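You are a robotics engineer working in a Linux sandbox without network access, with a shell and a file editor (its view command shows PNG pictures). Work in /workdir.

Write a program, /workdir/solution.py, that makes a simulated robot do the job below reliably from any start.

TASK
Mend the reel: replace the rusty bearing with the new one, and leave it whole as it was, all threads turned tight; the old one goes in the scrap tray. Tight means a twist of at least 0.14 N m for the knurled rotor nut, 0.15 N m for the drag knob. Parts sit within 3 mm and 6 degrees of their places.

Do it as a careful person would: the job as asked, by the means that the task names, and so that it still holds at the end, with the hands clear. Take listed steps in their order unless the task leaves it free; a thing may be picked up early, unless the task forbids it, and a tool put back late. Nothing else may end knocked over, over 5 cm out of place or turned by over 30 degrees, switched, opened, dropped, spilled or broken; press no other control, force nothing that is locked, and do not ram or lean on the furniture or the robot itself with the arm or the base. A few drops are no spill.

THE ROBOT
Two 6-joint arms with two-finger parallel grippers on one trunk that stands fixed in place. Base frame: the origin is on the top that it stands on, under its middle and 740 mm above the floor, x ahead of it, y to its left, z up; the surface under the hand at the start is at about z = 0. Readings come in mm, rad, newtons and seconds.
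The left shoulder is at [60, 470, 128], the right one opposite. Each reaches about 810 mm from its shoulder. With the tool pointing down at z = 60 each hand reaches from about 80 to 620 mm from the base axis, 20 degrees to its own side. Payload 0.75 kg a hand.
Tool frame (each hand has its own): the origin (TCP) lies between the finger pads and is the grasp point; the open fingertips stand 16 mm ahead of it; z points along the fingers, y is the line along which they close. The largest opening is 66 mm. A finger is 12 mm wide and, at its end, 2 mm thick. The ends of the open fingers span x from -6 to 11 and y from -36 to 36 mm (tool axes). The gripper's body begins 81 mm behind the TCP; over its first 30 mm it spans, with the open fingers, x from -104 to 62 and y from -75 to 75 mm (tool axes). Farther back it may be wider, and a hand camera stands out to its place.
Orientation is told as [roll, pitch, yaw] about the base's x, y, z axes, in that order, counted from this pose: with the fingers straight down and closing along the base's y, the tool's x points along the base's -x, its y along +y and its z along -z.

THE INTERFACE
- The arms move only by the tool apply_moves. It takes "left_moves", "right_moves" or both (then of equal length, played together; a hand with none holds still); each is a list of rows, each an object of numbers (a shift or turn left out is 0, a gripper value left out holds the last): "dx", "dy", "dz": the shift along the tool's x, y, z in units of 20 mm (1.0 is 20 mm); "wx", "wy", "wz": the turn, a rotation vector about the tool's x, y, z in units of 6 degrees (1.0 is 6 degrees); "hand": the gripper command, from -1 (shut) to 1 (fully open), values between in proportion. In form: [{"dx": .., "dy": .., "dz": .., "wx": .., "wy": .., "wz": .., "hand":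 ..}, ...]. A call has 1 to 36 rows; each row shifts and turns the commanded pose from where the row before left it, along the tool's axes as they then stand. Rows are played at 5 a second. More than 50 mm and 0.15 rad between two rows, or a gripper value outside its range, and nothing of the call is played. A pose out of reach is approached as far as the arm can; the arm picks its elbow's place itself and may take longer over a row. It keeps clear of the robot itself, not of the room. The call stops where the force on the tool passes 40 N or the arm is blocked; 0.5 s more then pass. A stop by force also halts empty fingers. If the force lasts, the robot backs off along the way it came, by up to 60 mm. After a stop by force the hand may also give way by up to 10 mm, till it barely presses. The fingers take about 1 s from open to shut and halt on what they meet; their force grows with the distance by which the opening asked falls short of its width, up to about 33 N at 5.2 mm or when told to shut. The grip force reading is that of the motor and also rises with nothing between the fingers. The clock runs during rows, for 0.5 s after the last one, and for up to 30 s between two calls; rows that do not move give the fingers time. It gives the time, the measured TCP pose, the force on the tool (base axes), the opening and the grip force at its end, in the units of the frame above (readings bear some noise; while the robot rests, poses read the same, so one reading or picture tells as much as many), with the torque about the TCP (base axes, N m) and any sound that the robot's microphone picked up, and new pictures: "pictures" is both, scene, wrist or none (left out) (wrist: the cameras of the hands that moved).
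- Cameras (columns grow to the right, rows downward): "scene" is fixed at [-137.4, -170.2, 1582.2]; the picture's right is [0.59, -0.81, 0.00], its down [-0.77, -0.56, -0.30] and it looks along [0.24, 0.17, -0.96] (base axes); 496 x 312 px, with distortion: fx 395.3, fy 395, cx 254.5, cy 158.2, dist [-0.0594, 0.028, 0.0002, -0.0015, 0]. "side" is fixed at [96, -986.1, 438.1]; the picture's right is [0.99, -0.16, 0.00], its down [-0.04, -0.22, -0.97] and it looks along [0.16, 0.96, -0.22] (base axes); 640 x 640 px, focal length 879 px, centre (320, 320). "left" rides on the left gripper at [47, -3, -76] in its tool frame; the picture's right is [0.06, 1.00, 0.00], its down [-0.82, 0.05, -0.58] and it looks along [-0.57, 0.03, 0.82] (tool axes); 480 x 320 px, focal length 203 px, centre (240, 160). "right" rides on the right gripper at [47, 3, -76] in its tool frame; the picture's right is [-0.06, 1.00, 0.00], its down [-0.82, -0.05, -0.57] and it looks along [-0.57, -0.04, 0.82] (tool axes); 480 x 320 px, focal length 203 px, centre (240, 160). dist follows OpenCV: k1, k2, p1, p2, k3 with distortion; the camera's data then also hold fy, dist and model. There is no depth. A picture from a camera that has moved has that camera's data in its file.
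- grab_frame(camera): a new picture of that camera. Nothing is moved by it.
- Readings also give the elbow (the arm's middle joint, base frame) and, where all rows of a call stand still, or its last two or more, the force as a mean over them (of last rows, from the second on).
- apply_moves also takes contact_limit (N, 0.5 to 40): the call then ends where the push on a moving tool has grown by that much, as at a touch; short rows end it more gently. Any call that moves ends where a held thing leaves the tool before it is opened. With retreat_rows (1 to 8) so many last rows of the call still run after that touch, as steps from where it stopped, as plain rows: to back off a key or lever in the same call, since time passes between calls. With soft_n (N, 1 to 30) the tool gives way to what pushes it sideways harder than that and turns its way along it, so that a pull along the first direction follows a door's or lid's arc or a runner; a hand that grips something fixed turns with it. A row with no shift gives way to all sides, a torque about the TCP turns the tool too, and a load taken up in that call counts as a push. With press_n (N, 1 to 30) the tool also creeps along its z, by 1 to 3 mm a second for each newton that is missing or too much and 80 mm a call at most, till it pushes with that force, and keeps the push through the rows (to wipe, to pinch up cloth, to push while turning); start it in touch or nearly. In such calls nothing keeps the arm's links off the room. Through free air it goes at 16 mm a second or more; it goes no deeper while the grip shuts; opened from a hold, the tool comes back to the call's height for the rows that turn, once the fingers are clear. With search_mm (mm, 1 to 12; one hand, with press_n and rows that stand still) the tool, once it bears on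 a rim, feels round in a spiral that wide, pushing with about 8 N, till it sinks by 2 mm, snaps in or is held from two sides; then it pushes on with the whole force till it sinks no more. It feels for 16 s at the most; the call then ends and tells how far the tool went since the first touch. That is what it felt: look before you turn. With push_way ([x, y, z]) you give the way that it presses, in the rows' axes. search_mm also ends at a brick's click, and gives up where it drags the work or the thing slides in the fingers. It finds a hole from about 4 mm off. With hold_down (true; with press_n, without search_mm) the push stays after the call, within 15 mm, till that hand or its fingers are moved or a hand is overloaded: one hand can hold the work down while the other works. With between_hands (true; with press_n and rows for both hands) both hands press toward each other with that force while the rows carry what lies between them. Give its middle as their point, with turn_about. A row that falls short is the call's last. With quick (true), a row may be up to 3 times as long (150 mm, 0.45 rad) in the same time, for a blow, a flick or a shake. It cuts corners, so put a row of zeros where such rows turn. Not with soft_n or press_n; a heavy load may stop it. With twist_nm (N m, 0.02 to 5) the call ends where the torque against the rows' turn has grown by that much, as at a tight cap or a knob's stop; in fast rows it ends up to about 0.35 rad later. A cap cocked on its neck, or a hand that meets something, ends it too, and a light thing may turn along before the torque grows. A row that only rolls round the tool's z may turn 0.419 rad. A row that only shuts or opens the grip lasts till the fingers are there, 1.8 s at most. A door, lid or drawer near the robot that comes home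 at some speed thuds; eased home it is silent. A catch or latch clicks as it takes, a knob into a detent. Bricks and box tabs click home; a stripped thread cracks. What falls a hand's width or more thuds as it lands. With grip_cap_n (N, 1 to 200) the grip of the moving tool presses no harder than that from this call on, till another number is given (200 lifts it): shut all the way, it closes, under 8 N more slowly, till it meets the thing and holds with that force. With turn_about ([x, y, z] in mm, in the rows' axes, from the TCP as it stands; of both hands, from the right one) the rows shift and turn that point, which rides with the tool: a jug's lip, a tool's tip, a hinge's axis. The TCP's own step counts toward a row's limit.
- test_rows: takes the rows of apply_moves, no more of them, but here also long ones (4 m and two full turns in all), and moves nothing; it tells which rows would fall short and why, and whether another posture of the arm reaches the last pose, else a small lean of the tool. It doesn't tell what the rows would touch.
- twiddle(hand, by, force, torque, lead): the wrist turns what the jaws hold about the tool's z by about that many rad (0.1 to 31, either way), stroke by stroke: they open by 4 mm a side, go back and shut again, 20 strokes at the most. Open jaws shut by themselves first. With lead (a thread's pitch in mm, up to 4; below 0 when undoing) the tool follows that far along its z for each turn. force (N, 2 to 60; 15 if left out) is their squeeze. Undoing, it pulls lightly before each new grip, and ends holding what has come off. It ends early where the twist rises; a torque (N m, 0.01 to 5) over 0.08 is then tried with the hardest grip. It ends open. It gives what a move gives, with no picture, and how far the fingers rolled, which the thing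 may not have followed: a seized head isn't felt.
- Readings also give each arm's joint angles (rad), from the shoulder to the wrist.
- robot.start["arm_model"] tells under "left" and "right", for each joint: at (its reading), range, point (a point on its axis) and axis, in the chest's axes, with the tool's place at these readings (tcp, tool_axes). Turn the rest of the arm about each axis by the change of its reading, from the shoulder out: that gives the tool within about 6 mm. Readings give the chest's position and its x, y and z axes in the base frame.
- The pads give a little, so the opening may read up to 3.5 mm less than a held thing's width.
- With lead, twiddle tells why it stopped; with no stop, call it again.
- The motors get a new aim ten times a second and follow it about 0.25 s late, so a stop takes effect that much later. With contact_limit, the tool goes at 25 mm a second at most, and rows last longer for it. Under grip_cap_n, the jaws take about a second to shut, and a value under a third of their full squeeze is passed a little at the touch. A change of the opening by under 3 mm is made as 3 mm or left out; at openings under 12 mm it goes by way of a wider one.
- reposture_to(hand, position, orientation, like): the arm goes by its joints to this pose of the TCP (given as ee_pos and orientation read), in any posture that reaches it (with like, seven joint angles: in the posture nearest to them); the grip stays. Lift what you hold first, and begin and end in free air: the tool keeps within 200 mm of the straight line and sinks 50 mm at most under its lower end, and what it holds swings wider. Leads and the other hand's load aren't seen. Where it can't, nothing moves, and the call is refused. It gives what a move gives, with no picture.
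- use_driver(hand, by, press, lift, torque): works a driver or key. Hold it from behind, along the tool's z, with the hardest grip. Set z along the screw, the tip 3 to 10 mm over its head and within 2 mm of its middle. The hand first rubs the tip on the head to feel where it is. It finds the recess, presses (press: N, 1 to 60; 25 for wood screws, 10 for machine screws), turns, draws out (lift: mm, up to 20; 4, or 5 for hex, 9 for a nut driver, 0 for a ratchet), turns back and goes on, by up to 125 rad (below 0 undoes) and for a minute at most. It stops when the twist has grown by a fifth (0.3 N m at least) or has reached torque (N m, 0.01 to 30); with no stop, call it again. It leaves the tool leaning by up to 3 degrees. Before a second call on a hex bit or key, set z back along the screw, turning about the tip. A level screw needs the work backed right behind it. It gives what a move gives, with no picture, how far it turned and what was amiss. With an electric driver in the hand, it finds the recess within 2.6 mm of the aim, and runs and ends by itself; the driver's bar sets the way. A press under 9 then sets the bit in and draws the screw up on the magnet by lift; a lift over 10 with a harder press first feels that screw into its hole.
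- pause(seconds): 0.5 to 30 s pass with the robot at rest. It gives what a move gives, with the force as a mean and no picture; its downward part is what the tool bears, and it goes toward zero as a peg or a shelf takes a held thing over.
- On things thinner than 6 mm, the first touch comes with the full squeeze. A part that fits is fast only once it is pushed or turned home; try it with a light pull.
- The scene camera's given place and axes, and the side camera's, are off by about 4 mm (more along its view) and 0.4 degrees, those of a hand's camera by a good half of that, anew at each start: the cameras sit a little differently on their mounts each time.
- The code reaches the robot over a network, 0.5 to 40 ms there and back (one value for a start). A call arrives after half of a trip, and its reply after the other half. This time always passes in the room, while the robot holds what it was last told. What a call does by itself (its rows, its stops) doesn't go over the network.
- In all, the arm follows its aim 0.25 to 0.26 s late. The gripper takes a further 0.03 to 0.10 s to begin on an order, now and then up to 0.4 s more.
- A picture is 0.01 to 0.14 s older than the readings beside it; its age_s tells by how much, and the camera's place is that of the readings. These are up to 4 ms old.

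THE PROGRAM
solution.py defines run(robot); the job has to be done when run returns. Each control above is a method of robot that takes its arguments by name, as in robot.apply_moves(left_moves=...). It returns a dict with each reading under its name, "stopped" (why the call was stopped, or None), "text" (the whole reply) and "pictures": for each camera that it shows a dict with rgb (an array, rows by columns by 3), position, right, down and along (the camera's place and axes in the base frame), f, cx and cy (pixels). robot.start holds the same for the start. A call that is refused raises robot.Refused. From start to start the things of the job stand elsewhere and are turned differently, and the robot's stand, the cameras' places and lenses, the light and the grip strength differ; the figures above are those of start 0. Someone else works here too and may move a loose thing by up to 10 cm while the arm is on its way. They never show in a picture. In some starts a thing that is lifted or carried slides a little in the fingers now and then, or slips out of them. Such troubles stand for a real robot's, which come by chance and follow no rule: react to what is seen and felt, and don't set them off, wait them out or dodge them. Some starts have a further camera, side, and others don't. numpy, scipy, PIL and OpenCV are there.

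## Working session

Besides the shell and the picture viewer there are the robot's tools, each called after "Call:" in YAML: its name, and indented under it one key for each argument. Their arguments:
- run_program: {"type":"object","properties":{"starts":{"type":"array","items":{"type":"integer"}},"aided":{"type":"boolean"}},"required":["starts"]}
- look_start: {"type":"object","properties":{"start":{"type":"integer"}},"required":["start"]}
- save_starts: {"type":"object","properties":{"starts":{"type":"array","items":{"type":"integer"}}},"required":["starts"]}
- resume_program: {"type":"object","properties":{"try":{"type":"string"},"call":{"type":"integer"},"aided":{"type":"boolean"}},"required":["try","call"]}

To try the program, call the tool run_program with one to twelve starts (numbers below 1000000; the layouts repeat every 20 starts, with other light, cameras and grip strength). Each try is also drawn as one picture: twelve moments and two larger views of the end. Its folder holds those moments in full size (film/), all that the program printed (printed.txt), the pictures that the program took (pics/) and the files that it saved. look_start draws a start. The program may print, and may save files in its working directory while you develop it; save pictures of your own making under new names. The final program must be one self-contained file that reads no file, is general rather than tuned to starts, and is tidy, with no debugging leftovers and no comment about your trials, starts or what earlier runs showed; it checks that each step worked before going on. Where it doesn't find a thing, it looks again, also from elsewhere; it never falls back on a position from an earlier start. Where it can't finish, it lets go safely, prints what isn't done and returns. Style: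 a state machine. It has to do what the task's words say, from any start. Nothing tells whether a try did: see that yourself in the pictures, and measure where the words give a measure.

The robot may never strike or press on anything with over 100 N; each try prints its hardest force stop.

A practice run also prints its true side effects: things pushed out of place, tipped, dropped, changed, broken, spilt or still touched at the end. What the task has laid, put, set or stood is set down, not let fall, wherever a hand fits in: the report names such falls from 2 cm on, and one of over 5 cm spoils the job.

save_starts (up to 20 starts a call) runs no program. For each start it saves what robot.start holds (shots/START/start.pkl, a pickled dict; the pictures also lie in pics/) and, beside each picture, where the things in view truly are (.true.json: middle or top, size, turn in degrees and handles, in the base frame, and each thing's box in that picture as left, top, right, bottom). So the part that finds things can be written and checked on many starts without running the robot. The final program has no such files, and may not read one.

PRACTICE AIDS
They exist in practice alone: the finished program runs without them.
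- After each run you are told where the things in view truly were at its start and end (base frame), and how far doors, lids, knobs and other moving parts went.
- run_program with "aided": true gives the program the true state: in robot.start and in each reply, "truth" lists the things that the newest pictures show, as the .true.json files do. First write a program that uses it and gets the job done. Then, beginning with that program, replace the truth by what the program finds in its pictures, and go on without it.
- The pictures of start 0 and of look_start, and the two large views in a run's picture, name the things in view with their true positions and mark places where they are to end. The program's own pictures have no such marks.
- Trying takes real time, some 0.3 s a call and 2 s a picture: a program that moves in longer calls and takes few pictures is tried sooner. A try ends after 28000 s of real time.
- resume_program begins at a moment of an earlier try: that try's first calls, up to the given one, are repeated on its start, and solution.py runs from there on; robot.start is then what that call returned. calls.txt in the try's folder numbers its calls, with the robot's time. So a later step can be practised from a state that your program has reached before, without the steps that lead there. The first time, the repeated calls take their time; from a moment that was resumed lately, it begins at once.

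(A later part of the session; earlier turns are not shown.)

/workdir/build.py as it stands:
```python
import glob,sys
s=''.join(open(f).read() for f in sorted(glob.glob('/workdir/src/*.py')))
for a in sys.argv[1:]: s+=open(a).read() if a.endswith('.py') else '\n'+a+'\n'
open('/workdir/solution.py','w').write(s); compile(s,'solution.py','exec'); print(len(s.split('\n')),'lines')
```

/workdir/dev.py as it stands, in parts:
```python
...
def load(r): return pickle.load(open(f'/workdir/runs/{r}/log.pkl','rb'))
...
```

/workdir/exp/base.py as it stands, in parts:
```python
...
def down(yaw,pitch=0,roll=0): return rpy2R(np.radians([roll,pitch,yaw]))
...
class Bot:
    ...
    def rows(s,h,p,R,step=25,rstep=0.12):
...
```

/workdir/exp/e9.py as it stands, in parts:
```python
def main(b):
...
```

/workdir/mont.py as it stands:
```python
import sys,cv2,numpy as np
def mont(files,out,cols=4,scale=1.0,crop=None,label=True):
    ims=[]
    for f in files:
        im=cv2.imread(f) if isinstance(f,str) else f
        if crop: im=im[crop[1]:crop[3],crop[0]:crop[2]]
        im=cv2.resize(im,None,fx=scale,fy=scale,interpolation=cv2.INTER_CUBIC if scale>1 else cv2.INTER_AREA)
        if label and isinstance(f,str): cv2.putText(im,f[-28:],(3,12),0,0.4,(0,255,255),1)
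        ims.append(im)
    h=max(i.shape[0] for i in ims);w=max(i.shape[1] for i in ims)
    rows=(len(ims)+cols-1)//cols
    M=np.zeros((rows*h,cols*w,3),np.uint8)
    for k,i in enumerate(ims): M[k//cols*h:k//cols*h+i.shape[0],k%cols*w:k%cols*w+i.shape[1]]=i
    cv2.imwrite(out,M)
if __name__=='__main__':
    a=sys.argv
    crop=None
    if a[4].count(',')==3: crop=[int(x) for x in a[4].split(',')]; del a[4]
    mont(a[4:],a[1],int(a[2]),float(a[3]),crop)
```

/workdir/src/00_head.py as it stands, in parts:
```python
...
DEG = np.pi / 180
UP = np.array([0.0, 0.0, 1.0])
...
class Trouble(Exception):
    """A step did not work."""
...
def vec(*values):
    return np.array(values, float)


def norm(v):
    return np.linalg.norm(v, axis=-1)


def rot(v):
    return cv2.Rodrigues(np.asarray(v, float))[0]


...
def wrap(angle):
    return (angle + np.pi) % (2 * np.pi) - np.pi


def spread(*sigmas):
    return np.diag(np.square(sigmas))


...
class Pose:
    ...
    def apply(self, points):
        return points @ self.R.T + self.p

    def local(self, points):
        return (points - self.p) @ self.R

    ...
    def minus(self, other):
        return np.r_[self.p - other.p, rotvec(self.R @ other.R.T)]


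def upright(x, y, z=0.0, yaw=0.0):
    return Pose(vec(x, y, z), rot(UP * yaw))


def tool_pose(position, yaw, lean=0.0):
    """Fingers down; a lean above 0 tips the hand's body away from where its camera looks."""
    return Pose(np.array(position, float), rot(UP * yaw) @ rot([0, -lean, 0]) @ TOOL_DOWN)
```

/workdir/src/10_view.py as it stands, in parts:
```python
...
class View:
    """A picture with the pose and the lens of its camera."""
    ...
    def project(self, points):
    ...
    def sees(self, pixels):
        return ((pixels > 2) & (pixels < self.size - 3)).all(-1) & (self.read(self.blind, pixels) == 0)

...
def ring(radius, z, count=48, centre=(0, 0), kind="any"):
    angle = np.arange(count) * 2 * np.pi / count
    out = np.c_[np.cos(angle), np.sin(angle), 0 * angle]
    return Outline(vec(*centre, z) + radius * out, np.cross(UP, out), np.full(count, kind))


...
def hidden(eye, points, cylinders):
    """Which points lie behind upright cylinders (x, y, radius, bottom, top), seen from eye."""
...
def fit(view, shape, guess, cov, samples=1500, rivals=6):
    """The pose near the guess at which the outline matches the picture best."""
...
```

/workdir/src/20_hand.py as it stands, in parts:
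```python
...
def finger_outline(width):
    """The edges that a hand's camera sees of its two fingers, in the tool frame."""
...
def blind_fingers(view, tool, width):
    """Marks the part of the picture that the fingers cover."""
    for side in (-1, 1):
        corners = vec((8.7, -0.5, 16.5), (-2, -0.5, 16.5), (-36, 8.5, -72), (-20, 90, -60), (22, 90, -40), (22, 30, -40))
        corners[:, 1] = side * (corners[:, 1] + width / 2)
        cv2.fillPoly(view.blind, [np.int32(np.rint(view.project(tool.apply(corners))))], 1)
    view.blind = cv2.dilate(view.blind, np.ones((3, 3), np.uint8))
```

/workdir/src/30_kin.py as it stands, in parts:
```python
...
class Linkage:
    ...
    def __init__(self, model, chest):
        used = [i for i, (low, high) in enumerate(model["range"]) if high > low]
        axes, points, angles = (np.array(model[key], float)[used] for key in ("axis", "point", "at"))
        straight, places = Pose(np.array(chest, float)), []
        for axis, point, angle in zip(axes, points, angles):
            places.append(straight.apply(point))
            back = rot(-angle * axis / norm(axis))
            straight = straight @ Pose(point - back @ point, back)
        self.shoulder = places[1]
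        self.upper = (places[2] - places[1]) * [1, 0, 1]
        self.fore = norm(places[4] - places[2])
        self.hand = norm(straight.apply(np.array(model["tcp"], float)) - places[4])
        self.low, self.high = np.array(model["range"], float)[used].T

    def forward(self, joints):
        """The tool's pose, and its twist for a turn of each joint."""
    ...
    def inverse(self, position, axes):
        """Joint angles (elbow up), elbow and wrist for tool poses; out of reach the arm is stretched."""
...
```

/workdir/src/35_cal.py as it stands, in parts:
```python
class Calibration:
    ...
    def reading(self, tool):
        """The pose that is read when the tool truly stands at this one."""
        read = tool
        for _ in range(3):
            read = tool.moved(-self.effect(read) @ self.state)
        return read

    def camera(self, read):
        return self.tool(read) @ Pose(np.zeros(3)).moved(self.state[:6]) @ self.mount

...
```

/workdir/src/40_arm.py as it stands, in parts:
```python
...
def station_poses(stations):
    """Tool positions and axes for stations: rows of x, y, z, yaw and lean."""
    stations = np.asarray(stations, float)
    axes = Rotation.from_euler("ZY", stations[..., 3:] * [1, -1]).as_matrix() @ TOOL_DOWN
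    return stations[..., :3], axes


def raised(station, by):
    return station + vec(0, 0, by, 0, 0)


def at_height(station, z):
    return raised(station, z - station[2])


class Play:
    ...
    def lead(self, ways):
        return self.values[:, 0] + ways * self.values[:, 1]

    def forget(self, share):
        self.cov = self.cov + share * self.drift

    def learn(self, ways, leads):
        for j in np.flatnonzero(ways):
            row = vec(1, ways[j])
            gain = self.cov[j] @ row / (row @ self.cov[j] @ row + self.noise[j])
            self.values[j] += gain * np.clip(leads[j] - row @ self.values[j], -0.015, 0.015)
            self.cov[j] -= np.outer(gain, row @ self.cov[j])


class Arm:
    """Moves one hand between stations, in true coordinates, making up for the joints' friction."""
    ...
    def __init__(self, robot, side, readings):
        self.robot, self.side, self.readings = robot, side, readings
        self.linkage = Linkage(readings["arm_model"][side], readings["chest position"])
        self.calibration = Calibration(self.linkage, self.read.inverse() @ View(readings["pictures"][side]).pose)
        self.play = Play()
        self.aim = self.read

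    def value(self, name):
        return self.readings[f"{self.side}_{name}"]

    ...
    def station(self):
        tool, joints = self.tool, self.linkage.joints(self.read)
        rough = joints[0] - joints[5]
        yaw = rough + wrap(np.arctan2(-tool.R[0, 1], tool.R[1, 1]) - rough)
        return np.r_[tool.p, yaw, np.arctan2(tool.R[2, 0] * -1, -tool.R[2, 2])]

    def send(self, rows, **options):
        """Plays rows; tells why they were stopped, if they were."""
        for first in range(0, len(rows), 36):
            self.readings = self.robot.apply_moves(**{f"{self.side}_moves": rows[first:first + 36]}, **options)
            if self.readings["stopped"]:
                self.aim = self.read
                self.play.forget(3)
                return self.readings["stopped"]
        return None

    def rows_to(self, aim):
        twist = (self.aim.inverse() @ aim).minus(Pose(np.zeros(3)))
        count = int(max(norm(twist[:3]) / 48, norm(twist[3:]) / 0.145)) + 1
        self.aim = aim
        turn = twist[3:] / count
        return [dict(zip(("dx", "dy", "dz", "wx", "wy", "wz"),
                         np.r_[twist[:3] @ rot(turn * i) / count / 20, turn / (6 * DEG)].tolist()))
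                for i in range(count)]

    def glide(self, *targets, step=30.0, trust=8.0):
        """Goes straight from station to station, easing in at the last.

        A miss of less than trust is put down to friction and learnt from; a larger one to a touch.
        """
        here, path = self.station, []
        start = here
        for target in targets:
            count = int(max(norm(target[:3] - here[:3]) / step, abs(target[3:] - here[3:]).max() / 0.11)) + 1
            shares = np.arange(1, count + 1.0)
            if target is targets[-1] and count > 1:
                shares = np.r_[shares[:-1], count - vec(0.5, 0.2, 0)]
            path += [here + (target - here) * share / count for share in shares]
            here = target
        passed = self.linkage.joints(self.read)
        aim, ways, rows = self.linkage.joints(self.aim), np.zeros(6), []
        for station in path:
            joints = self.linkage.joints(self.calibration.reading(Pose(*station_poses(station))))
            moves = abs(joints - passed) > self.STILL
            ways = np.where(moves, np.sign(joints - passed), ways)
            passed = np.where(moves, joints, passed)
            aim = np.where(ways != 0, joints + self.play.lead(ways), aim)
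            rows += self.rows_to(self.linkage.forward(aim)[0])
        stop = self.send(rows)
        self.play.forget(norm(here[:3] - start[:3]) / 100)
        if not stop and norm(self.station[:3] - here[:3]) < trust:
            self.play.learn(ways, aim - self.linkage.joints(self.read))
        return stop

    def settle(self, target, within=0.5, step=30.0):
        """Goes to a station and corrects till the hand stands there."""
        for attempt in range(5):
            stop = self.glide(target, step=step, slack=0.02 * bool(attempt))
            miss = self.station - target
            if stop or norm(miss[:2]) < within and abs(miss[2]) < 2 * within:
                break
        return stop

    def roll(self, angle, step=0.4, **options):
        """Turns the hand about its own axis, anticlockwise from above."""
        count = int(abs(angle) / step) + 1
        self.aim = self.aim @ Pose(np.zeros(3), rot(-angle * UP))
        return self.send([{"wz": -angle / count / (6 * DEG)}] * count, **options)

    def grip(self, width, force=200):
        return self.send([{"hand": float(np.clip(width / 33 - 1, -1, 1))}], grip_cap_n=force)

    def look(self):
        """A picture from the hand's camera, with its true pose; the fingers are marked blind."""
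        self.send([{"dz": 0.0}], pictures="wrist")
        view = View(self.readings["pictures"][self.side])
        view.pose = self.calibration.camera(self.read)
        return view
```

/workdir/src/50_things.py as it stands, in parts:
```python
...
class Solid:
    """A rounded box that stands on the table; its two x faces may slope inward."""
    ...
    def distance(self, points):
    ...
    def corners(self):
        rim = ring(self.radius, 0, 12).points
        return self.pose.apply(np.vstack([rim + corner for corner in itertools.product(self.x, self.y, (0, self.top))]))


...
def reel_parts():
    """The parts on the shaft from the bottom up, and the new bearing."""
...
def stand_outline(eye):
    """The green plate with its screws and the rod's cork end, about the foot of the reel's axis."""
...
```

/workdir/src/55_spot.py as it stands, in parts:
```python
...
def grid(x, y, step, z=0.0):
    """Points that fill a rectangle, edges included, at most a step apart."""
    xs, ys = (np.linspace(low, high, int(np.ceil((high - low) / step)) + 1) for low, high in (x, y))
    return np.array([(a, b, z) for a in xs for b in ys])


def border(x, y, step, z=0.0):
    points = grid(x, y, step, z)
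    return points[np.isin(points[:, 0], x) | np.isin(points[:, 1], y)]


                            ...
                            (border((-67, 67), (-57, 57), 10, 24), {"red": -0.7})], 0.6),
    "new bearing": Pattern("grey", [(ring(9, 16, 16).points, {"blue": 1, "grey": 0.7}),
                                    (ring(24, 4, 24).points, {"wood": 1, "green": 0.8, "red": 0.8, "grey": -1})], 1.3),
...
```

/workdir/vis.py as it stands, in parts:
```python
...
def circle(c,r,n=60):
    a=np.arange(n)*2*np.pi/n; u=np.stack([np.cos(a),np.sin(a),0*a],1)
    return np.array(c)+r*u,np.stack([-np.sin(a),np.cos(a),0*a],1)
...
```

```bash
cd /workdir; python - <<'E'
s=open('src/40_arm.py').read()
a=s.index('    def settle(self'); b=s.index('    def roll(self')
s=s[:a]+'''    def settle(self, target, within=0.6, step=30.0):
        """Goes to a station and corrects till the hand stands there."""
        for _ in range(5):
            self.glide(target, step=step)
            miss = self.station - target
            if norm(miss[:2]) < within and abs(miss[2]) < 2 * within:
                break

    def creep(self, target, step=3.0, lag=4.0):
        """Sinks or rises to a station in short steps; tells whether something held it back."""
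        z = self.station[2]
        way = np.sign(target[2] - z)
        for z in np.linspace(z, target[2], int(abs(target[2] - z) / step) + 2)[1:]:
            self.glide(at_height(target, z), trust=2.5)
            if way * (z - self.station[2]) > lag:
                return True
        return False

    def relax(self):
        """Stops pressing on what is touched."""
        self.send(self.rows_to(self.linkage.forward(self.linkage.joints(self.read) + self.play.lead(0))[0]))

'''+s[b:]
a=s.index('    def send(self'); b=s.index('    def rows_to(self')
s=s[:a]+'''    def limbs(self, stations):
        """Points along the arm's links at each station, and whether the arm reaches it with ease."""
        position, axes = station_poses(stations)
        first = Pose(position[0], axes[0])
        read, linkage = self.calibration.reading(first), self.linkage
        joints, elbow, wrist = linkage.inverse(position + read.p - first.p, read.R @ first.R.T @ axes)
        out = wrist - linkage.shoulder
        reached = ((norm(out) < linkage.span) & (norm(out[:, :2]) > 160) & (abs(joints[:, 0] - stations[:, 3]) < 2.9)
                   & ((joints > linkage.low + 0.02) & (joints < linkage.high - 0.02)).all(1))
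        chain = [wrist + 70 * axes[..., 2], wrist, elbow, linkage.shoulder + 0 * elbow]
        points = [a + share * (b - a) for a, b in zip(chain, chain[1:]) for share in np.arange(0, 1, 0.125)]
        return np.stack(points, 1) + first.p - read.p, reached

    def within_reach(self, station):
        """The station, drawn in toward the shoulder as far as is needed."""
        wrist = Pose(*station_poses(station)).apply(-self.linkage.hand * UP)
        read = self.calibration.reading(Pose(*station_poses(station)))
        out = read.apply(-self.linkage.hand * UP) - self.linkage.shoulder
        room = np.sqrt(max((self.linkage.span - 4) ** 2 - out[2] ** 2, 0))
        return station - np.r_[out[:2] * max(1 - room / norm(out[:2]), 0), 0, 0, 0]

    def bearing(self, point):
        """The way from the shoulder to a point, seen from above."""
        return np.arctan2(*(point[:2] - self.linkage.shoulder[:2])[::-1])

    def send(self, rows, **options):
        """Plays rows; tells whether they were ended by a limit given in the options."""
        for first in range(0, len(rows), 36):
            self.readings = self.robot.apply_moves(**{f"{self.side}_moves": rows[first:first + 36]}, **options)
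            if self.readings["stopped"]:
                self.aim = self.read
                self.play.forget(3)
                if "twist_nm" in options:
                    return True
                raise Trouble(f"the {self.side} arm was stopped: {self.readings['stopped']}")
        return False

'''+s[b:]
s=s.replace("        wrist = Pose(*station_poses(station)).apply(-self.linkage.hand * UP)\n","")
s=s.replace('''        stop = self.send(rows)
        self.play.forget(norm(here[:3] - start[:3]) / 100)
        if not stop and norm(self.station[:3] - here[:3]) < trust:
            self.play.learn(ways, aim - self.linkage.joints(self.read))
        return stop
''','''        self.send(rows)
        self.play.forget(norm(here[:3] - start[:3]) / 100)
        if norm(self.station[:3] - here[:3]) < trust:
            self.play.learn(ways, aim - self.linkage.joints(self.read))
''')
s=s.replace('''        return self.send([{"hand": float(np.clip(width / 33 - 1, -1, 1))}], grip_cap_n=force)''','''        self.send([{"hand": float(np.clip(width / 33 - 1, -1, 1))}], grip_cap_n=force)''')
s=s.replace('''        view.pose = self.calibration.camera(self.read)
        return view''','''        view.pose = self.calibration.camera(self.read)
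        return view''').replace("with its true pose; the fingers are marked blind.","with its true pose.")
s=s.replace('''        tool, joints = self.tool, self.linkage.joints(self.read)
        rough = joints[0] - joints[5]
        yaw = rough + wrap(np.arctan2(-tool.R[0, 1], tool.R[1, 1]) - rough)
        return np.r_[tool.p, yaw, np.arctan2(tool.R[2, 0] * -1, -tool.R[2, 2])]
''','''        joints = self.linkage.joints(self.read)
        return station_of(self.tool, joints[0] - joints[5])
''')
s=s.replace('''def raised(station, by):''','''def station_of(tool, near):
    """The station of a tool pose, with the yaw that lies nearest to near."""
    yaw = near + wrap(np.arctan2(-tool.R[0, 1], tool.R[1, 1]) - near)
    return np.r_[tool.p, yaw, np.arctan2(-tool.R[2, 0], -tool.R[2, 2])]


def raised(station, by):''')
s=s.replace('''        self.aim = self.read

    def value''','''        self.aim = self.read
        self.calibrated = False

    def value''')
open('src/40_arm.py','w').write(s)
s=open('src/30_kin.py').read()
s=s.replace('''        self.low, self.high =''','''        self.span = norm(self.upper) + self.fore - 14
        self.low, self.high =''')
open('src/30_kin.py','w').write(s)
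E
python - <<'E'
import sys; sys.path.insert(0,'/workdir')
from dev import *
for l in (0.3,-0.3):
    T=tool_pose([0,0,0],0.5,l); print(station_of(T,0), T.apply(vec(0,0,-100)), Pose(*station_poses(vec(0,0,0,.5,l))).minus(T))
E
cat > src/60_bench.py <<'E'


# ---------------------------------------------------------------- what stands where, and how to keep clear of it

def hand_points(width):
    """Points on a hand's surface, in the tool frame."""
    fingers = [(x, side * (width / 2 + y), 16 - h) for side in (-1, 1) for h in (0, 8, 18, 30, 45, 60, 78)
               for x in np.linspace(-1.5 - 0.365 * h, min(8.2 + 0.2 * h, 18), 3) for y in (0, 2.5 + min(0.44 * h, 27))]
    boxes = (((-34, 16), (-75, 75), 78), ((16, 62), (-13, 13), 62), ((-104, -34), (-25, 25), 88))
    return np.vstack([fingers] + [grid(x, y, 13, -h) for x, y, h in boxes] + [border(x, y, 20, -h - 35) for x, y, h in boxes])


def clearance(arm, stations, points, solids):
    """The arm's least distance from the solids at each station; far below zero where it does not reach."""
    limbs, reached = arm.limbs(stations)
    position, axes = station_poses(stations)
    gaps = np.where(reached, 100.0, -1000.0)
    for solid in solids:
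        gaps = np.minimum(gaps, solid.distance(limbs).min(1) - 32)
        near = reached & (solid.distance(position) < 200)
        surface = points @ axes[near].transpose(0, 2, 1) + position[near, None]
        gaps[near] = np.minimum(gaps[near], solid.distance(surface).min(1))
    return gaps


def along(stations):
    """Closely spaced stations on the straight lines through the given ones."""
    legs = [np.linspace(a, b, int(max(norm((b - a)[:3]) / 10, abs(b - a)[3:].max() / 0.1)) + 2)
            for a, b in zip(stations, stations[1:])]
    return np.vstack(legs)


def route(arm, goal, points, solids, margin=14.0):
    """The lowest way to the goal that keeps the margin, or as much of it as its two ends keep."""
    start, shoulder = arm.station, arm.linkage.shoulder
    ends = np.clip(clearance(arm, np.array([start, goal]), points, solids), -5, margin + 1) - 1
    ways = [[goal]] if norm((goal - start)[:2]) < 20 or min(start[2], goal[2]) > 120 else []
    for z in (100, 130, 170, 210, 240, 270, 300, 330):
        up, over = (arm.within_reach(at_height(end, max(z, end[2]))) for end in (start, goal))
        ways.append([up, over, goal])
        for radius in (330, 230):
            middle = (up + over) / 2
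            middle[:2] = shoulder[:2] + (middle - np.r_[shoulder, 0, 0])[:2] * radius / norm(middle[:2] - shoulder[:2])
            ways.append([up, middle, over, goal])
    best, most = None, -np.inf
    for way in ways:
        stations = along([start] + way)
        wanted = np.minimum(margin, np.minimum(*(end + 0.25 * norm(stations[:, :3] - at[:3])
                                                 for end, at in zip(ends, (start, goal)))))
        spare = (clearance(arm, stations, points, solids) - wanted)[1:].min()
        if spare >= 0:
            return way
        if spare > most:
            best, most = way, spare
    if most < 4 - margin:
        raise Trouble(f"the {arm.side} arm has no clear way")
    return best


class Bench:
    """Where the things of the job are known to be."""

    OPEN = 16       # the fingers open this much wider than a part
    HOVER = 65      # they come down to it from this height over its grip

    def __init__(self):
        self.stack, self.new = reel_parts()
        self.old = self.stack[0]
        self.whole = [self.new] + self.stack[1:]
        self.parts = self.stack + [self.new]
        self.reel = self.tray = self.leaflet = None

    def home(self, part, over=0.0):
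        return self.reel @ upright(0, 0, part.seat + over)

    def solids(self, without=None):
        solids = [Solid(upright(0, 0), (-40, 0), (0, 0), 50, 900)]
        solids += [Solid(upright(60, y), radius=105, top=30) for y in (-470, 470)]
        for pose, shape in ((self.reel, stand_solids), (self.tray, tray_solids), (self.leaflet, leaflet_solids)):
            solids += shape(pose) if pose else []
        for part in self.parts:
            if part.pose and part is not without and part.place != "hand":
                solids += part.solids(part.pose)
        return solids

    def reel_outline(self, eye):
        """The stand, and the spool's rim while that is on the shaft."""
        outline = stand_outline(eye)
        cylinders = [(0, 0, 28.5, 30, 95), (100, 0, 13.5, 0, 146)]
        for part in self.parts:
            if part.pose:
                cylinders += part.cylinders(self.reel.local(part.pose.p))
            if part.name == "spool" and part in self.stack:
                outline = outline + ring(28.9, 171.3, 60)
        return outline[~hidden(eye, outline.points, cylinders)]

    def grasps(self, arm, part, pose, lean=0.0, yaws=None):
        """Stations at which the fingers would stand round the part, and the clearance of the way down to each."""
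        if yaws is None:
            turn = np.arctan2(pose.R[1, 0], pose.R[0, 0])
            yaws = turn + (vec(0, np.pi) if isinstance(part, Rotor) else np.arange(0, 2 * np.pi, np.pi / 12))
        way = arm.bearing(pose.p)
        stations = np.array([grasp_station(part, pose, way + wrap(yaw - way), lean) for yaw in yaws])
        column = np.vstack([raised(stations, by) for by in (0, 20, 40, self.HOVER)])
        gaps = clearance(arm, column, hand_points(opening(part)), self.solids(without=part))
        return stations, gaps.reshape(4, -1).min(0)

    def best_grasp(self, arm, part, pose, yaw, lean=0.0):
        """The roomiest grasp, turned as little from yaw as may be, and its clearance."""
        stations, gaps = self.grasps(arm, part, pose, lean)
        best = np.argmax(np.minimum(gaps, 14) - 1.5 * abs(stations[:, 3] - yaw))
        return stations[best], gaps[best]

    def free_spot(self, part, turn, takers, cost):
        """The cheapest place on the table with room for the part and for each (arm, lean, yaws) that handles it."""
        spots = grid((-10, 450), (-400, 600), 16)
        room = np.min([solid.distance(spots) for solid in self.solids(without=part)], 0) - part.solids(upright(0, 0))[0].radius
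        for other in self.parts:
            if other is self.new and other is not part and other.place == "table" and other.pose:
                room = np.minimum(room, norm((spots - other.pose.p)[:, :2]) - 70 - part.width / 2)
        if self.tray:
            room[norm((spots - self.tray.p)[:, :2]) < 70] = -1
        for arm, lean, _ in takers:
            out = norm((spots - arm.linkage.shoulder)[:, :2])
            room[(out < 180) | (out > 580 + 200 * abs(lean))] = -1
        order = np.argsort(cost(spots))
        for margin in (22, 14, 7):
            for spot in spots[order][room[order] > margin]:
                pose = upright(*spot, turn)
                if all(self.grasps(arm, part, pose, lean, yaws)[1].max() > min(margin, 16) for arm, lean, yaws in takers):
                    return pose
        raise Trouble(f"there is no room on the table for the {part.name}")


def opening(part):
    return min(part.width + Bench.OPEN, 66)


def grasp_station(part, pose, yaw, lean=0.0):
    """Threaded parts are taken on the wrist's axis, the others nearer the middle of the fingertips."""
    tips = vec(3 if lean else 0 if part.turns else 1.2, 0, 16)
    return np.r_[pose.p + UP * (part.grip - 16) - tool_pose(np.zeros(3), yaw, lean).apply(tips), yaw, lean]
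E
cat > src/70_job.py <<'E'


# ---------------------------------------------------------------- the job

class Job:
    """A state machine: each state is a method that does one step, checks it and returns the next state."""

    STROKE = 300 * DEG

    def __init__(self, robot):
        self.robot, self.bench = robot, Bench()
        self.arms = [Arm(robot, side, robot.start) for side in ("left", "right")]
        self.main = self.helper = self.arm = None
        self.part = None    # the part being handled
        self.held = None    # its pose in the tool frame while it is held
        self.yaw = 0.0      # the hand's yaw for work on the shaft

    def run(self):
        state = self.survey
        while state:
            state = self.step(state)

    def step(self, state):
        return state()

    # -------------------------------------------------- moving

    def travel(self, goal, arm=None, margin=14.0):
        arm = arm or self.arm
        points = hand_points(arm.width)
        if self.held and arm is self.arm:
            points = np.vstack([points] + [solid.corners() for solid in self.part.solids(self.held)])
        arm.glide(*route(arm, goal, points, self.bench.solids(), margin))
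        if norm((arm.station - goal)[:3]) > 20:
            raise Trouble(f"the {arm.side} arm did not get through")

    def rest(self, arm, swing=0.0):
        x, y, _ = arm.linkage.shoulder
        swing = -np.sign(y) * swing
        self.travel(vec(x + 250 * np.cos(swing), y + 250 * np.sin(swing), 330, swing, 0), arm, margin=30)

    def use(self, arm):
        """Makes this arm the working one."""
        if arm is not self.arm:
            self.rest(self.arm)
            self.arm = arm
        if not arm.calibrated:
            self.calibrate()

    def on_axis(self, z, yaw=None):
        return vec(*self.bench.reel.p[:2], z, self.yaw if yaw is None else yaw, 0)

    # -------------------------------------------------- looking

    def look(self):
        """A picture from the working hand; the reel, where it is in view, corrects the arm's calibration."""
        arm, reel = self.arm, self.bench.reel
        view, calibration = arm.look(), arm.calibration
        if self.held:
            self.part.pose = arm.tool @ self.held
        if not arm.calibrated:
            fingers = fit(view, lambda eye: finger_outline(arm.width), arm.tool, calibration.doubt(arm.read, arm.tool, True), 500, 3)
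            calibration.learn(arm.read, view, fingers)
            view.pose = calibration.camera(arm.read)
        blind_fingers(view, arm.tool, arm.width)
        self.reel_seen = False
        if view.sees(view.project(reel.apply(self.bench.reel_outline(reel.local(view.pose.p)).points))).sum() > 70:
            effort = (400, 3) if arm.calibrated else (4000, 8)
            found = fit(view, self.bench.reel_outline, reel, calibration.doubt(arm.read, reel), *effort)
            self.reel_seen = found.support > 0.5
            before = arm.tool
            if self.reel_seen:
                calibration.learn(arm.read, view, found, reel)
                view.pose = calibration.camera(arm.read)
            self.note("reel", found, view, self.bench.reel_outline, arm.tool.minus(before))
        return view

    def note(self, *what):
        pass

    def sight(self, view, part, guess, cov):
        """Fits a part that stands still near the guess."""
        found = fit(view, part.outline, guess, cov + self.arm.calibration.doubt(self.arm.read, guess), 1500, 6)
        self.note(part.name, found, view, part.outline, found.pose.minus(guess))
        return found.pose if found.support > 0.5 and found.count > 30 else None

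    def check_hold(self):
        """Measures how the part lies in the fingers; it can slide between them and swing about their tips."""
        view, tool = self.look(), self.arm.tool
        guess = tool @ self.held
        ways = np.kron(np.eye(2), tool.R)
        ways[:3, 4] = np.cross(tool.R[:, 1], guess.p - tool.apply(16 * UP))
        cov = ways @ spread(1.5, 0.4, 2.5, 0.5 * DEG, 3 * DEG, 2 * DEG if isinstance(self.part, Rotor) else 1e-3) @ ways.T
        found = fit(view, self.part.outline, guess, cov, 1500, 6)
        self.note("held " + self.part.name, found, view, self.part.outline, found.pose.minus(guess))
        if found.support < 0.45:
            raise Trouble(f"the {self.part.name} is not seen in the fingers")
        self.held = tool.inverse() @ found.pose
        self.part.pose = found.pose

    def check_home(self):
        """Looks from above the shaft whether the part sits at its place."""
        part = self.part
        self.arm.glide(self.on_axis(max(SHAFT_TOP, part.seat + part.height) + 30, self.arm.station[3]), step=12)
        self.arm.glide(self.on_axis(self.arm.station[2]))
        home = self.bench.home(part)
        pose = self.sight(self.look(), part, home, spread(0.4, 0.4, 3, DEG, DEG, 3 * DEG if isinstance(part, Rotor) else 1e-3))
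        return pose

    # -------------------------------------------------- states

    def survey(self):
        """Finds the things in the scene camera's pictures; the arms swing so that they hide nothing for good."""
        bench = self.bench
        picture = dict(self.robot.start["pictures"]["scene"])
        for swing in (0, 70 * DEG, 35 * DEG):
            for arm in self.arms:
                self.rest(arm, swing)
            picture["rgb"] = np.maximum(picture["rgb"], self.robot.grab_frame(camera="scene")["pictures"]["scene"]["rgb"])
            if swing:
                view = View(picture)
                found = {name: pattern.spot(view) for name, pattern in PATTERNS.items()}
                if all(found.values()):
                    break
        if not found["reel"]:
            raise Trouble("the reel is not found")
        bench.reel, bench.tray, bench.leaflet, bench.new.pose = (found[name] for name in ("reel", "tray", "leaflet", "new bearing"))
        for part in bench.stack:
            part.pose = bench.home(part)
        bench.reel = fit(view, bench.reel_outline, bench.reel, spread(6, 6, 0.01, 1e-4, 1e-4, 4 * DEG), 500, 4).pose
        for part in bench.stack:
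            part.pose = bench.home(part)
        self.main, self.helper = sorted(self.arms, key=lambda arm: norm(arm.linkage.shoulder - bench.reel.p))
        self.arm = self.helper
        way, turn = self.main.bearing(bench.reel.p), np.arctan2(bench.reel.R[1, 0], bench.reel.R[0, 0])
        self.yaw = way + wrap(2 * (turn - way)) / 2
        self.use(self.main)
        return self.choose

    def calibrate(self):
        """Looks at the reel from several sides to learn where the working hand and its camera truly are."""
        arm, reel = self.arm, self.bench.reel
        way = arm.bearing(reel.p)
        if arm is self.main:
            views = ((30, 310, 0), (0, 280, 130), (0, 280, -130), (150, 170, 0), (0, 260, -50), (0, 250, 60))
        else:
            views = ((130, 290, 0), (150, 220, 40), (180, 140, -30), (180, 140, 25))
        arm.grip(66)
        seen = 0
        for back, z, turn in views:
            station = arm.within_reach(vec(*reel.p[:2] - back * vec(np.cos(way), np.sin(way)), z, way + turn * DEG, 0))
            if clearance(arm, station[None], hand_points(66), self.bench.solids())[0] > 15:
                self.travel(station, margin=14 if seen else 35)
                self.look()
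                seen += self.reel_seen
        if seen < 2:
            raise Trouble(f"the {arm.side} camera does not make out the reel")
        arm.calibrated = True

    def choose(self):
        """Picks the next part to handle."""
        bench = self.bench
        if bench.old.place == "shaft":
            self.part = bench.stack[-1]
            return self.take_off
        if bench.old.place != "tray":
            self.part = bench.old
            return self.pick_up
        if bench.stack != bench.whole:
            self.part = bench.whole[len(bench.stack)]
            return self.pick_up
        return self.withdraw

    def close(self, force=200):
        self.arm.grip(0, force)
        if abs(self.arm.width - (self.part.width - 1)) > 3:
            raise Trouble(f"the fingers did not close on the {self.part.name}")

    def take_off(self):
        """Brings the open fingers down round the topmost part."""
        self.use(self.main)
        arm, part = self.arm, self.part
        arm.grip(opening(part))
        self.travel(self.on_axis(max(SHAFT_TOP, part.seat + part.height) + 32))
        pose = self.check_home()
        grasp = grasp_station(part, self.bench.home(part), self.yaw)
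        arm.settle(at_height(grasp, arm.station[2]))
        arm.glide(at_height(grasp, part.seat + min(part.height, 36 if part.height == 60 else 99) + 22), step=10)
        arm.settle(at_height(grasp, arm.station[2]))
        arm.glide(raised(grasp, 3), step=6)
        arm.settle(grasp)
        if part.turns:
            return self.unscrew
        self.close()
        self.held = arm.tool.inverse() @ self.bench.home(part)
        return self.lift_off

    def unscrew(self):
        """Undoes the thread stroke by stroke, till a pull lifts the part."""
        arm, part = self.arm, self.part
        first = arm.bearing(self.bench.reel.p) - self.STROKE / 2
        for stroke in range(int(part.turns * 2) + 2):
            undone = min(stroke * self.STROKE / (2 * np.pi), part.turns)
            arm.roll(first - arm.station[3])
            arm.settle(self.on_axis(part.seat + undone + part.grip, first), 0.8)
            self.close(200 if stroke == 0 else 25)
            self.held = arm.tool.inverse() @ self.bench.home(part, undone)
            arm.roll(self.STROKE)
            self.note("stroke", stroke)
            if undone > part.turns - 2:
                if not arm.creep(self.on_axis(arm.station[2] + 9, arm.station[3]), lag=4.5):
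                    self.close()
                    return self.lift_off
                arm.relax()
            arm.grip(opening(part))
            self.held = None
        raise Trouble(f"the {part.name} does not come undone")

    def lift_off(self):
        arm, part = self.arm, self.part
        self.bench.stack.remove(part)
        part.place = "hand"
        foot = arm.tool.apply(self.held.p)
        top = raised(arm.station, SHAFT_TOP + 16 - foot[2])
        top[:2] += self.bench.reel.p[:2] - foot[:2]
        top[4] = 0
        if arm.creep(top, step=8, lag=7):
            raise Trouble(f"the {part.name} sticks on the shaft")
        arm.glide(np.r_[top[:3], self.yaw, 0])
        self.check_hold()
        return self.deliver

    def tilt_in_hand(self):
        """The lean at which the held part hangs upright."""
        return station_of(self.held.inverse(), 0)[4]

    def deliver(self):
        """Decides where the held part goes."""
        bench, part = self.bench, self.part
        if part is bench.old:
            return self.scrap if self.reaches_tray(self.arm, self.tilt_in_hand()) else self.put_down
        if bench.old.place == "tray" and self.arm is self.main and abs(self.tilt_in_hand()) < 5 * DEG:
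            return self.slide_on
        return self.put_down

    def tray_floor(self):
        return self.bench.tray @ upright(0, 0, TRAY_FLOOR)

    def reaches_tray(self, arm, lean=0.0):
        return self.bench.grasps(arm, self.bench.old, self.tray_floor(), lean)[1].max() > 6

    def station_for(self, pose, yaw):
        """The station that holds the part upright with its foot at this pose."""
        lean = self.tilt_in_hand()
        return np.r_[pose.p - tool_pose(np.zeros(3), yaw, lean).apply(self.held.p), yaw, lean]

    def put_down(self):
        """Stands the part on a free spot from which the arm that needs it next can take it."""
        arm, part, bench = self.arm, self.part, self.bench
        lean, turn = self.tilt_in_hand(), np.arctan2(bench.reel.R[1, 0], bench.reel.R[0, 0])
        lean *= abs(lean) > 5 * DEG
        if part in (bench.old, bench.new):
            taker = self.main if part is bench.new or self.reaches_tray(self.main) else self.helper
            spot = bench.free_spot(part, turn, [(arm, lean, None), (taker, 0, None)],
                                   lambda spots: np.maximum(*(norm(spots - a.linkage.shoulder) for a in (arm, taker)))
                                   if arm is not taker else norm(spots - part.pose.p))
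            yaw = bench.best_grasp(arm, part, spot, arm.station[3], lean)[0][3]
        else:
            yaw, side = self.yaw, np.sign(arm.linkage.shoulder[1])
            spot = bench.free_spot(part, turn, [(arm, lean, [yaw]), (self.main, 0, [yaw])],
                                   lambda spots: norm(spots - bench.reel.p) + 3 * np.maximum(80 - side * spots[:, 1], 0))
        self.set_down(spot, yaw, "table")
        return self.choose

    def set_down(self, spot, yaw, place):
        arm, part = self.arm, self.part
        station = self.station_for(spot, yaw)
        self.travel(raised(station, 45))
        arm.glide(raised(station, 14), step=10)
        if not arm.creep(raised(station, -12), lag=3.5):
            raise Trouble(f"the {part.name} finds no ground")
        arm.relax()
        self.note("down", (arm.tool @ self.held).minus(spot))
        foot = arm.tool.apply(self.held.p)
        part.pose, part.place = Pose(vec(*foot[:2], spot.p[2]), spot.R), place
        arm.grip(opening(part))
        self.held = None
        arm.glide(raised(arm.station, 25), step=8)
        arm.glide(raised(station, Bench.HOVER))
        pose = self.sight(self.look(), part, part.pose, self.standing(2))
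        if not pose:
            raise Trouble(f"the {part.name} does not stand where it was put")
        part.pose = pose

    def standing(self, doubt):
        return spread(doubt, doubt, 1, 0.3 * DEG, 0.3 * DEG, 4 * DEG if isinstance(self.part, Rotor) else 1e-3)

    def scrap(self):
        """Stands the rusty bearing in the tray."""
        arm, bench = self.arm, self.bench
        station = bench.best_grasp(arm, self.part, self.tray_floor(), arm.station[3], self.tilt_in_hand())[0]
        self.travel(arm.within_reach(at_height(station, 150)))
        view = self.look()
        found = fit(view, tray_outline, bench.tray, spread(5, 5, 1, 0.3 * DEG, 0.3 * DEG, 4 * DEG) + arm.calibration.doubt(arm.read, bench.tray))
        self.note("tray", found, view, tray_outline, found.pose.minus(bench.tray))
        if found.support < 0.4:
            raise Trouble("the tray is not where it was")
        bench.tray = found.pose
        self.set_down(self.tray_floor(), station[3], "tray")
        return self.choose

    def plan_grasp(self):
        """The arm and the station for taking the part from the table; upright and by the arm that needs it, if may be."""
        part = self.part
        first = self.helper if part is self.bench.old and not self.reaches_tray(self.main) else self.main
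        second = self.helper if first is self.main else self.main
        options = []
        for arm, lean in itertools.product((first, second), vec(0, 15, -15, 25, -25, 35, -35) * DEG):
            yaw = self.yaw if arm is self.main else arm.bearing(part.pose.p)
            station, gap = self.bench.best_grasp(arm, part, part.pose, yaw, lean)
            options.append((min(gap, 9) - 3 * (arm is second or lean != 0) - abs(lean) - (arm is second), arm, station, gap))
            if options[0][0] >= 9:
                break
        _, arm, station, gap = max(options, key=lambda option: option[0])
        self.note("grasp", arm.side, station, gap)
        if gap < 1:
            raise Trouble(f"no hand gets at the {part.name}")
        return arm, station

    def pick_up(self):
        """Takes the part from the table, looking again on the way down."""
        part = self.part
        arm, grasp = self.plan_grasp()
        self.use(arm)
        arm.grip(opening(part))
        for height, doubt in ((Bench.HOVER, 5), (min(part.height, 36) + 22 - part.grip, 2)):
            goal = raised(grasp, height)
            self.travel(goal) if doubt > 2 else arm.glide(goal, step=12)
            pose = self.sight(self.look(), part, part.pose, self.standing(doubt))
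            if not pose:
                raise Trouble(f"the {part.name} is not where it was")
            turn = wrap(pose.minus(part.pose)[5])
            part.pose = pose
            grasp = grasp_station(part, pose, grasp[3] + turn, grasp[4])
        arm.settle(at_height(grasp, arm.station[2]), 0.8)
        if arm.creep(grasp, step=5):
            raise Trouble(f"the fingers do not get round the {part.name}")
        arm.settle(grasp, 0.7)
        self.close()
        self.held = arm.tool.inverse() @ Pose(part.pose.p, rot(UP * pose.minus(upright(0, 0))[5]))
        self.held.p[1] = 0
        part.place = "hand"
        arm.glide(raised(grasp, 40), step=10)
        self.check_hold()
        return self.deliver

    def slide_on(self):
        """Lowers the part over the shaft till it rests on its seat or on its thread."""
        arm, part, bench = self.arm, self.part, self.bench
        above = self.bench.reel @ upright(0, 0, SHAFT_TOP + 14)
        self.travel(self.station_for(above, self.yaw))
        self.check_hold()
        rest = part.seat + part.turns
        for k, (radius, angle) in enumerate([(0, 0)] + [(r, a * DEG) for r in (1.3, 2.6) for a in (0, 180, 60, 240, 120, 300)]):
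            goal = self.station_for(bench.home(part, -8), self.yaw) + radius * vec(np.cos(angle), np.sin(angle), 0, 0, 0)
            arm.settle(at_height(goal, arm.station[2] + (4 if k else -6)), 0.5)
            arm.creep(goal)
            foot = arm.tool.apply(self.held.p)
            self.note("slide", k, foot - bench.home(part).p)
            if foot[2] < rest + 2.5:
                break
        else:
            raise Trouble(f"the {part.name} does not go onto the shaft")
        if part.turns:
            return self.screw_on
        arm.relax()
        arm.grip(opening(part))
        self.held, part.place, part.pose = None, "shaft", bench.home(part)
        bench.stack.append(part)
        self.check_home()
        return self.choose

    def screw_on(self):
        arm, part, bench = self.arm, self.part, self.bench
        first = arm.bearing(bench.reel.p) + self.STROKE / 2
        for stroke in range(int(part.turns * 2) + 2):
            tight = arm.roll(first - self.STROKE - arm.station[3], twist_nm=0.2)
            self.note("screw", stroke, tight)
            arm.grip(opening(part))
            self.held = None
            if tight:
                break
            arm.roll(first - arm.station[3])
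            arm.settle(self.on_axis(part.seat + max(part.turns - (stroke + 0.7) * self.STROKE / (2 * np.pi), 0) + part.grip, first), 0.8)
            self.close(15)
            arm.glide(self.on_axis(arm.station[2] - 2, first), trust=0)
        part.place, part.pose = "shaft", bench.home(part)
        bench.stack.append(part)
        self.check_home()
        return self.choose

    def withdraw(self):
        self.rest(self.arm)


def run(robot):
    Job(robot).run()
E
cat > harness.py <<'E'


# ================================================================ development harness
import pickle as _pk, sys as _sys, types as _types, os as _os, time as _time, glob as _glob, traceback as _tb
np.set_printoptions(precision=1, suppress=True, linewidth=200)
_RESUME = None; _UNTIL = None; _HOOK = None
_mod = _types.ModuleType('sol'); _sys.modules['sol'] = _mod
for _n, _c in list(globals().items()):
    if isinstance(_c, type) and _c.__module__ == Pose.__module__ and _c is not Pose: _c.__module__ = 'sol'; setattr(_mod, _n, _c)
Pose.__module__ = 'sol'; _mod.Pose = Pose
class _Log:
    def __init__(s, r, n=0):
        s.r = r; s.start = r.start; s.Refused = r.Refused; s.n = n; s.f = open('log.pk', 'wb'); s.truth = {}; s.put('start', {}, r.start)
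    def __reduce__(s): return (int, ())
    def put(s, name, k, r):
        if r.get('pictures'):
            for t in r.get('truth', []): s.truth[t['name']] = dict(t, n=s.n)
        if 'left_ee_pos' in r: s.last = r
        r = dict(r); r['pictures'] = {c: dict(p, rgb=cv2.imencode('.png', p['rgb'])[1]) for c, p in r.get('pictures', {}).items()}
        _pk.dump((s.n, name, k, r), s.f); s.f.flush()
    def __getattr__(s, name):
        def f(**k):
            r = getattr(s.r, name)(**k); s.n += 1; s.put(name, k, r)
            extra = [l for l in r['text'].split('\n') if not l.startswith(('left', 'right', 'chest', 't:', 'taken', 'truth'))]
            if r.get('stopped') or extra: print('  #%d STOP' % s.n, r.get('stopped'), str(extra)[:300])
            return r
        return f
_det = open('detail.txt', 'w')
def _say(*a): print(*a, file=_det); _det.flush()
def _note(self, *w):
    L = self.robot; a = self.arm
    if len(w) > 1 and isinstance(w[1], Fit):
        name, f, v, shape, d = w
        _say('  #%d %s sup %.2f n %d' % (L.n, name, f.support, f.count), d[:3], d[3:] / DEG, ('held', (a.tool.inverse() @ f.pose).p, round(station_of(f.pose.inverse() @ a.tool, 0)[4] / DEG, 1)) if name.startswith('held') else '')
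        if not hasattr(v, 'im'): v.im = cv2.resize(np.uint8(v.rgb[..., ::-1]), None, fx=2, fy=2, interpolation=cv2.INTER_CUBIC); v.k = 0
        u = v.project(f.pose.apply(shape(f.pose.local(v.pose.p)).points))
        for p in u[v.sees(u)]: cv2.circle(v.im, tuple(int(x) for x in np.round(((p + .5) * 2 - .5) * 16)), 16, (0, 255, 255) if name == 'reel' else (255, 0, 255), -1, cv2.LINE_AA, 4)
        v.k += 1; cv2.putText(v.im, '%d %s %.2f' % (L.n, name, f.support), (6, 26 * v.k), 0, .8, (0, 255, 255), 2); _os.makedirs('o', exist_ok=True); cv2.imwrite('o/%04d.jpg' % L.n, v.im)
    else:
        s = a.station if a else np.zeros(5)
        _say('  #%d' % L.n, *w, '| st', s[:3] - [*self.bench.reel.p[:2], 0] if a else '', s[3:] / DEG, *(('F', np.array(a.value('ft_force')), 'Tz', a.value('ft_torque')[2], 'w', a.width, a.value('finger_force')) if a else ()))
Job.note = _note
_step = Job.step
def _stepped(self, state):
    L = self.robot; _os.makedirs('ck', exist_ok=True)
    for a in self.arms: a.readings = {k: v for k, v in a.readings.items() if k != 'pictures'}
    name = state.__name__; part = self.part.name if self.part else ''
    _pk.dump((name, self), open('ck/%d_%s.pk' % (L.n, name), 'wb'))
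    _say('#%d t=%.0f %s %s' % (L.n, L.last['t'], name, part))
    if _UNTIL and _UNTIL(self, name): return None
    return _step(self, state)
Job.step = _stepped
def run(robot):
    try:
        if _RESUME:
            folder, n, *which = _RESUME; L = _Log(robot, n)
            name, job = _pk.load(open(sorted(_glob.glob('/workdir/runs/%s/ck/%d_%s.pk' % (folder, n, which[0] if which else '*')), key=_os.path.getmtime)[0], 'rb'))
            job.robot = L
            for a in job.arms: a.robot = L
            if _HOOK: return _HOOK(job)
            state = getattr(job, name)
            while state: state = job.step(state)
        else:
            L = _Log(robot); job = Job(L); job.run()
    except Exception:
        _say(_tb.format_exc()); print(_tb.format_exc()[-700:])
    print('calls', L.n, 't', L.last['t'])
E
python build.py harness.py
```

```text
[0.  0.  0.  0.5 0.3] [-25.93 -14.17  95.53] [ 0.  0.  0.  0. -0.  0.]
[ 0.   0.   0.   0.5 -0.3] [25.93 14.17 95.53] [ 0.  0.  0. -0.  0.  0.]
1463 lines
```

Call:
run_program:
  starts: [0]
  aided: true

```text
start 0: the program ran to its end; ended at 562 s after 440 calls; force stops 0; side effects: none; picture: runs/013_start0/film.png
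truly, at the start (base frame, mm): new bearing middle [173.0, -117.0, 8.0], turned -44.0 degrees; reel rotor middle [300.0, 84.0, 120.0], turned -90.0 degrees; loaded spool middle [300.0, 100.0, 149.0], turned -90.0 degrees; drag pack middle [300.0, 100.0, 178.0], turned -90.0 degrees; drag knob middle [300.0, 100.0, 198.0], turned -90.0 degrees; scrap tray inside top [369.0, -74.0, 4.0], turned 19.0 degrees; scrap tray middle [369.0, -74.0, 15.0], turned 19.0 degrees
truly, at the end (base frame, mm): new bearing middle [173.0, -117.0, 8.0], turned -44.0 degrees; reel rotor middle [168.0, 82.0, 30.0], turned -90.0 degrees; loaded spool middle [182.0, 211.0, 23.0], turned -90.0 degrees; drag pack middle [292.0, 241.0, 6.0], turned -90.0 degrees; knurled rotor nut middle [419.0, 210.0, 18.0], turned 45.0 degrees; drag knob middle [357.0, 227.0, 14.0], turned 45.0 degrees; rusty bearing middle [369.0, -74.0, 12.0], turned -17.0 degrees; scrap tray inside top [369.0, -73.0, 4.0], turned 19.0 degrees; leaflet middle [543.0, 396.0, 133.0], turned -79.0 degrees
                               ~~~~~~~^^
  File "solution.py", line 1009, in run
    state = self.step(state)
  File "solution.py", line 1446, in _stepped
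    return _step(self, state)
  File "solution.py", line 1012, in step
    return state()
  File "solution.py", line 1326, in pick_up
    self.travel(goal) if doubt > 2 else arm.glide(goal, step=12)
    ~~~~~~~~~~~^^^^^^
  File "solution.py", line 1021, in travel
    arm.glide(*route(arm, goal, points, self.bench.solids(), margin))
               ~~~~~^^^^^^^^^^^^^^^^^^^^^^^^^^^^^^^^^^^^^^^^^^^^^^^^
  File "solution.py", line 902, in route
    raise Trouble(f"the {arm.side} arm has no clear way")
sol.Trouble: the left arm has no clear way

calls 440 t 561.9
```

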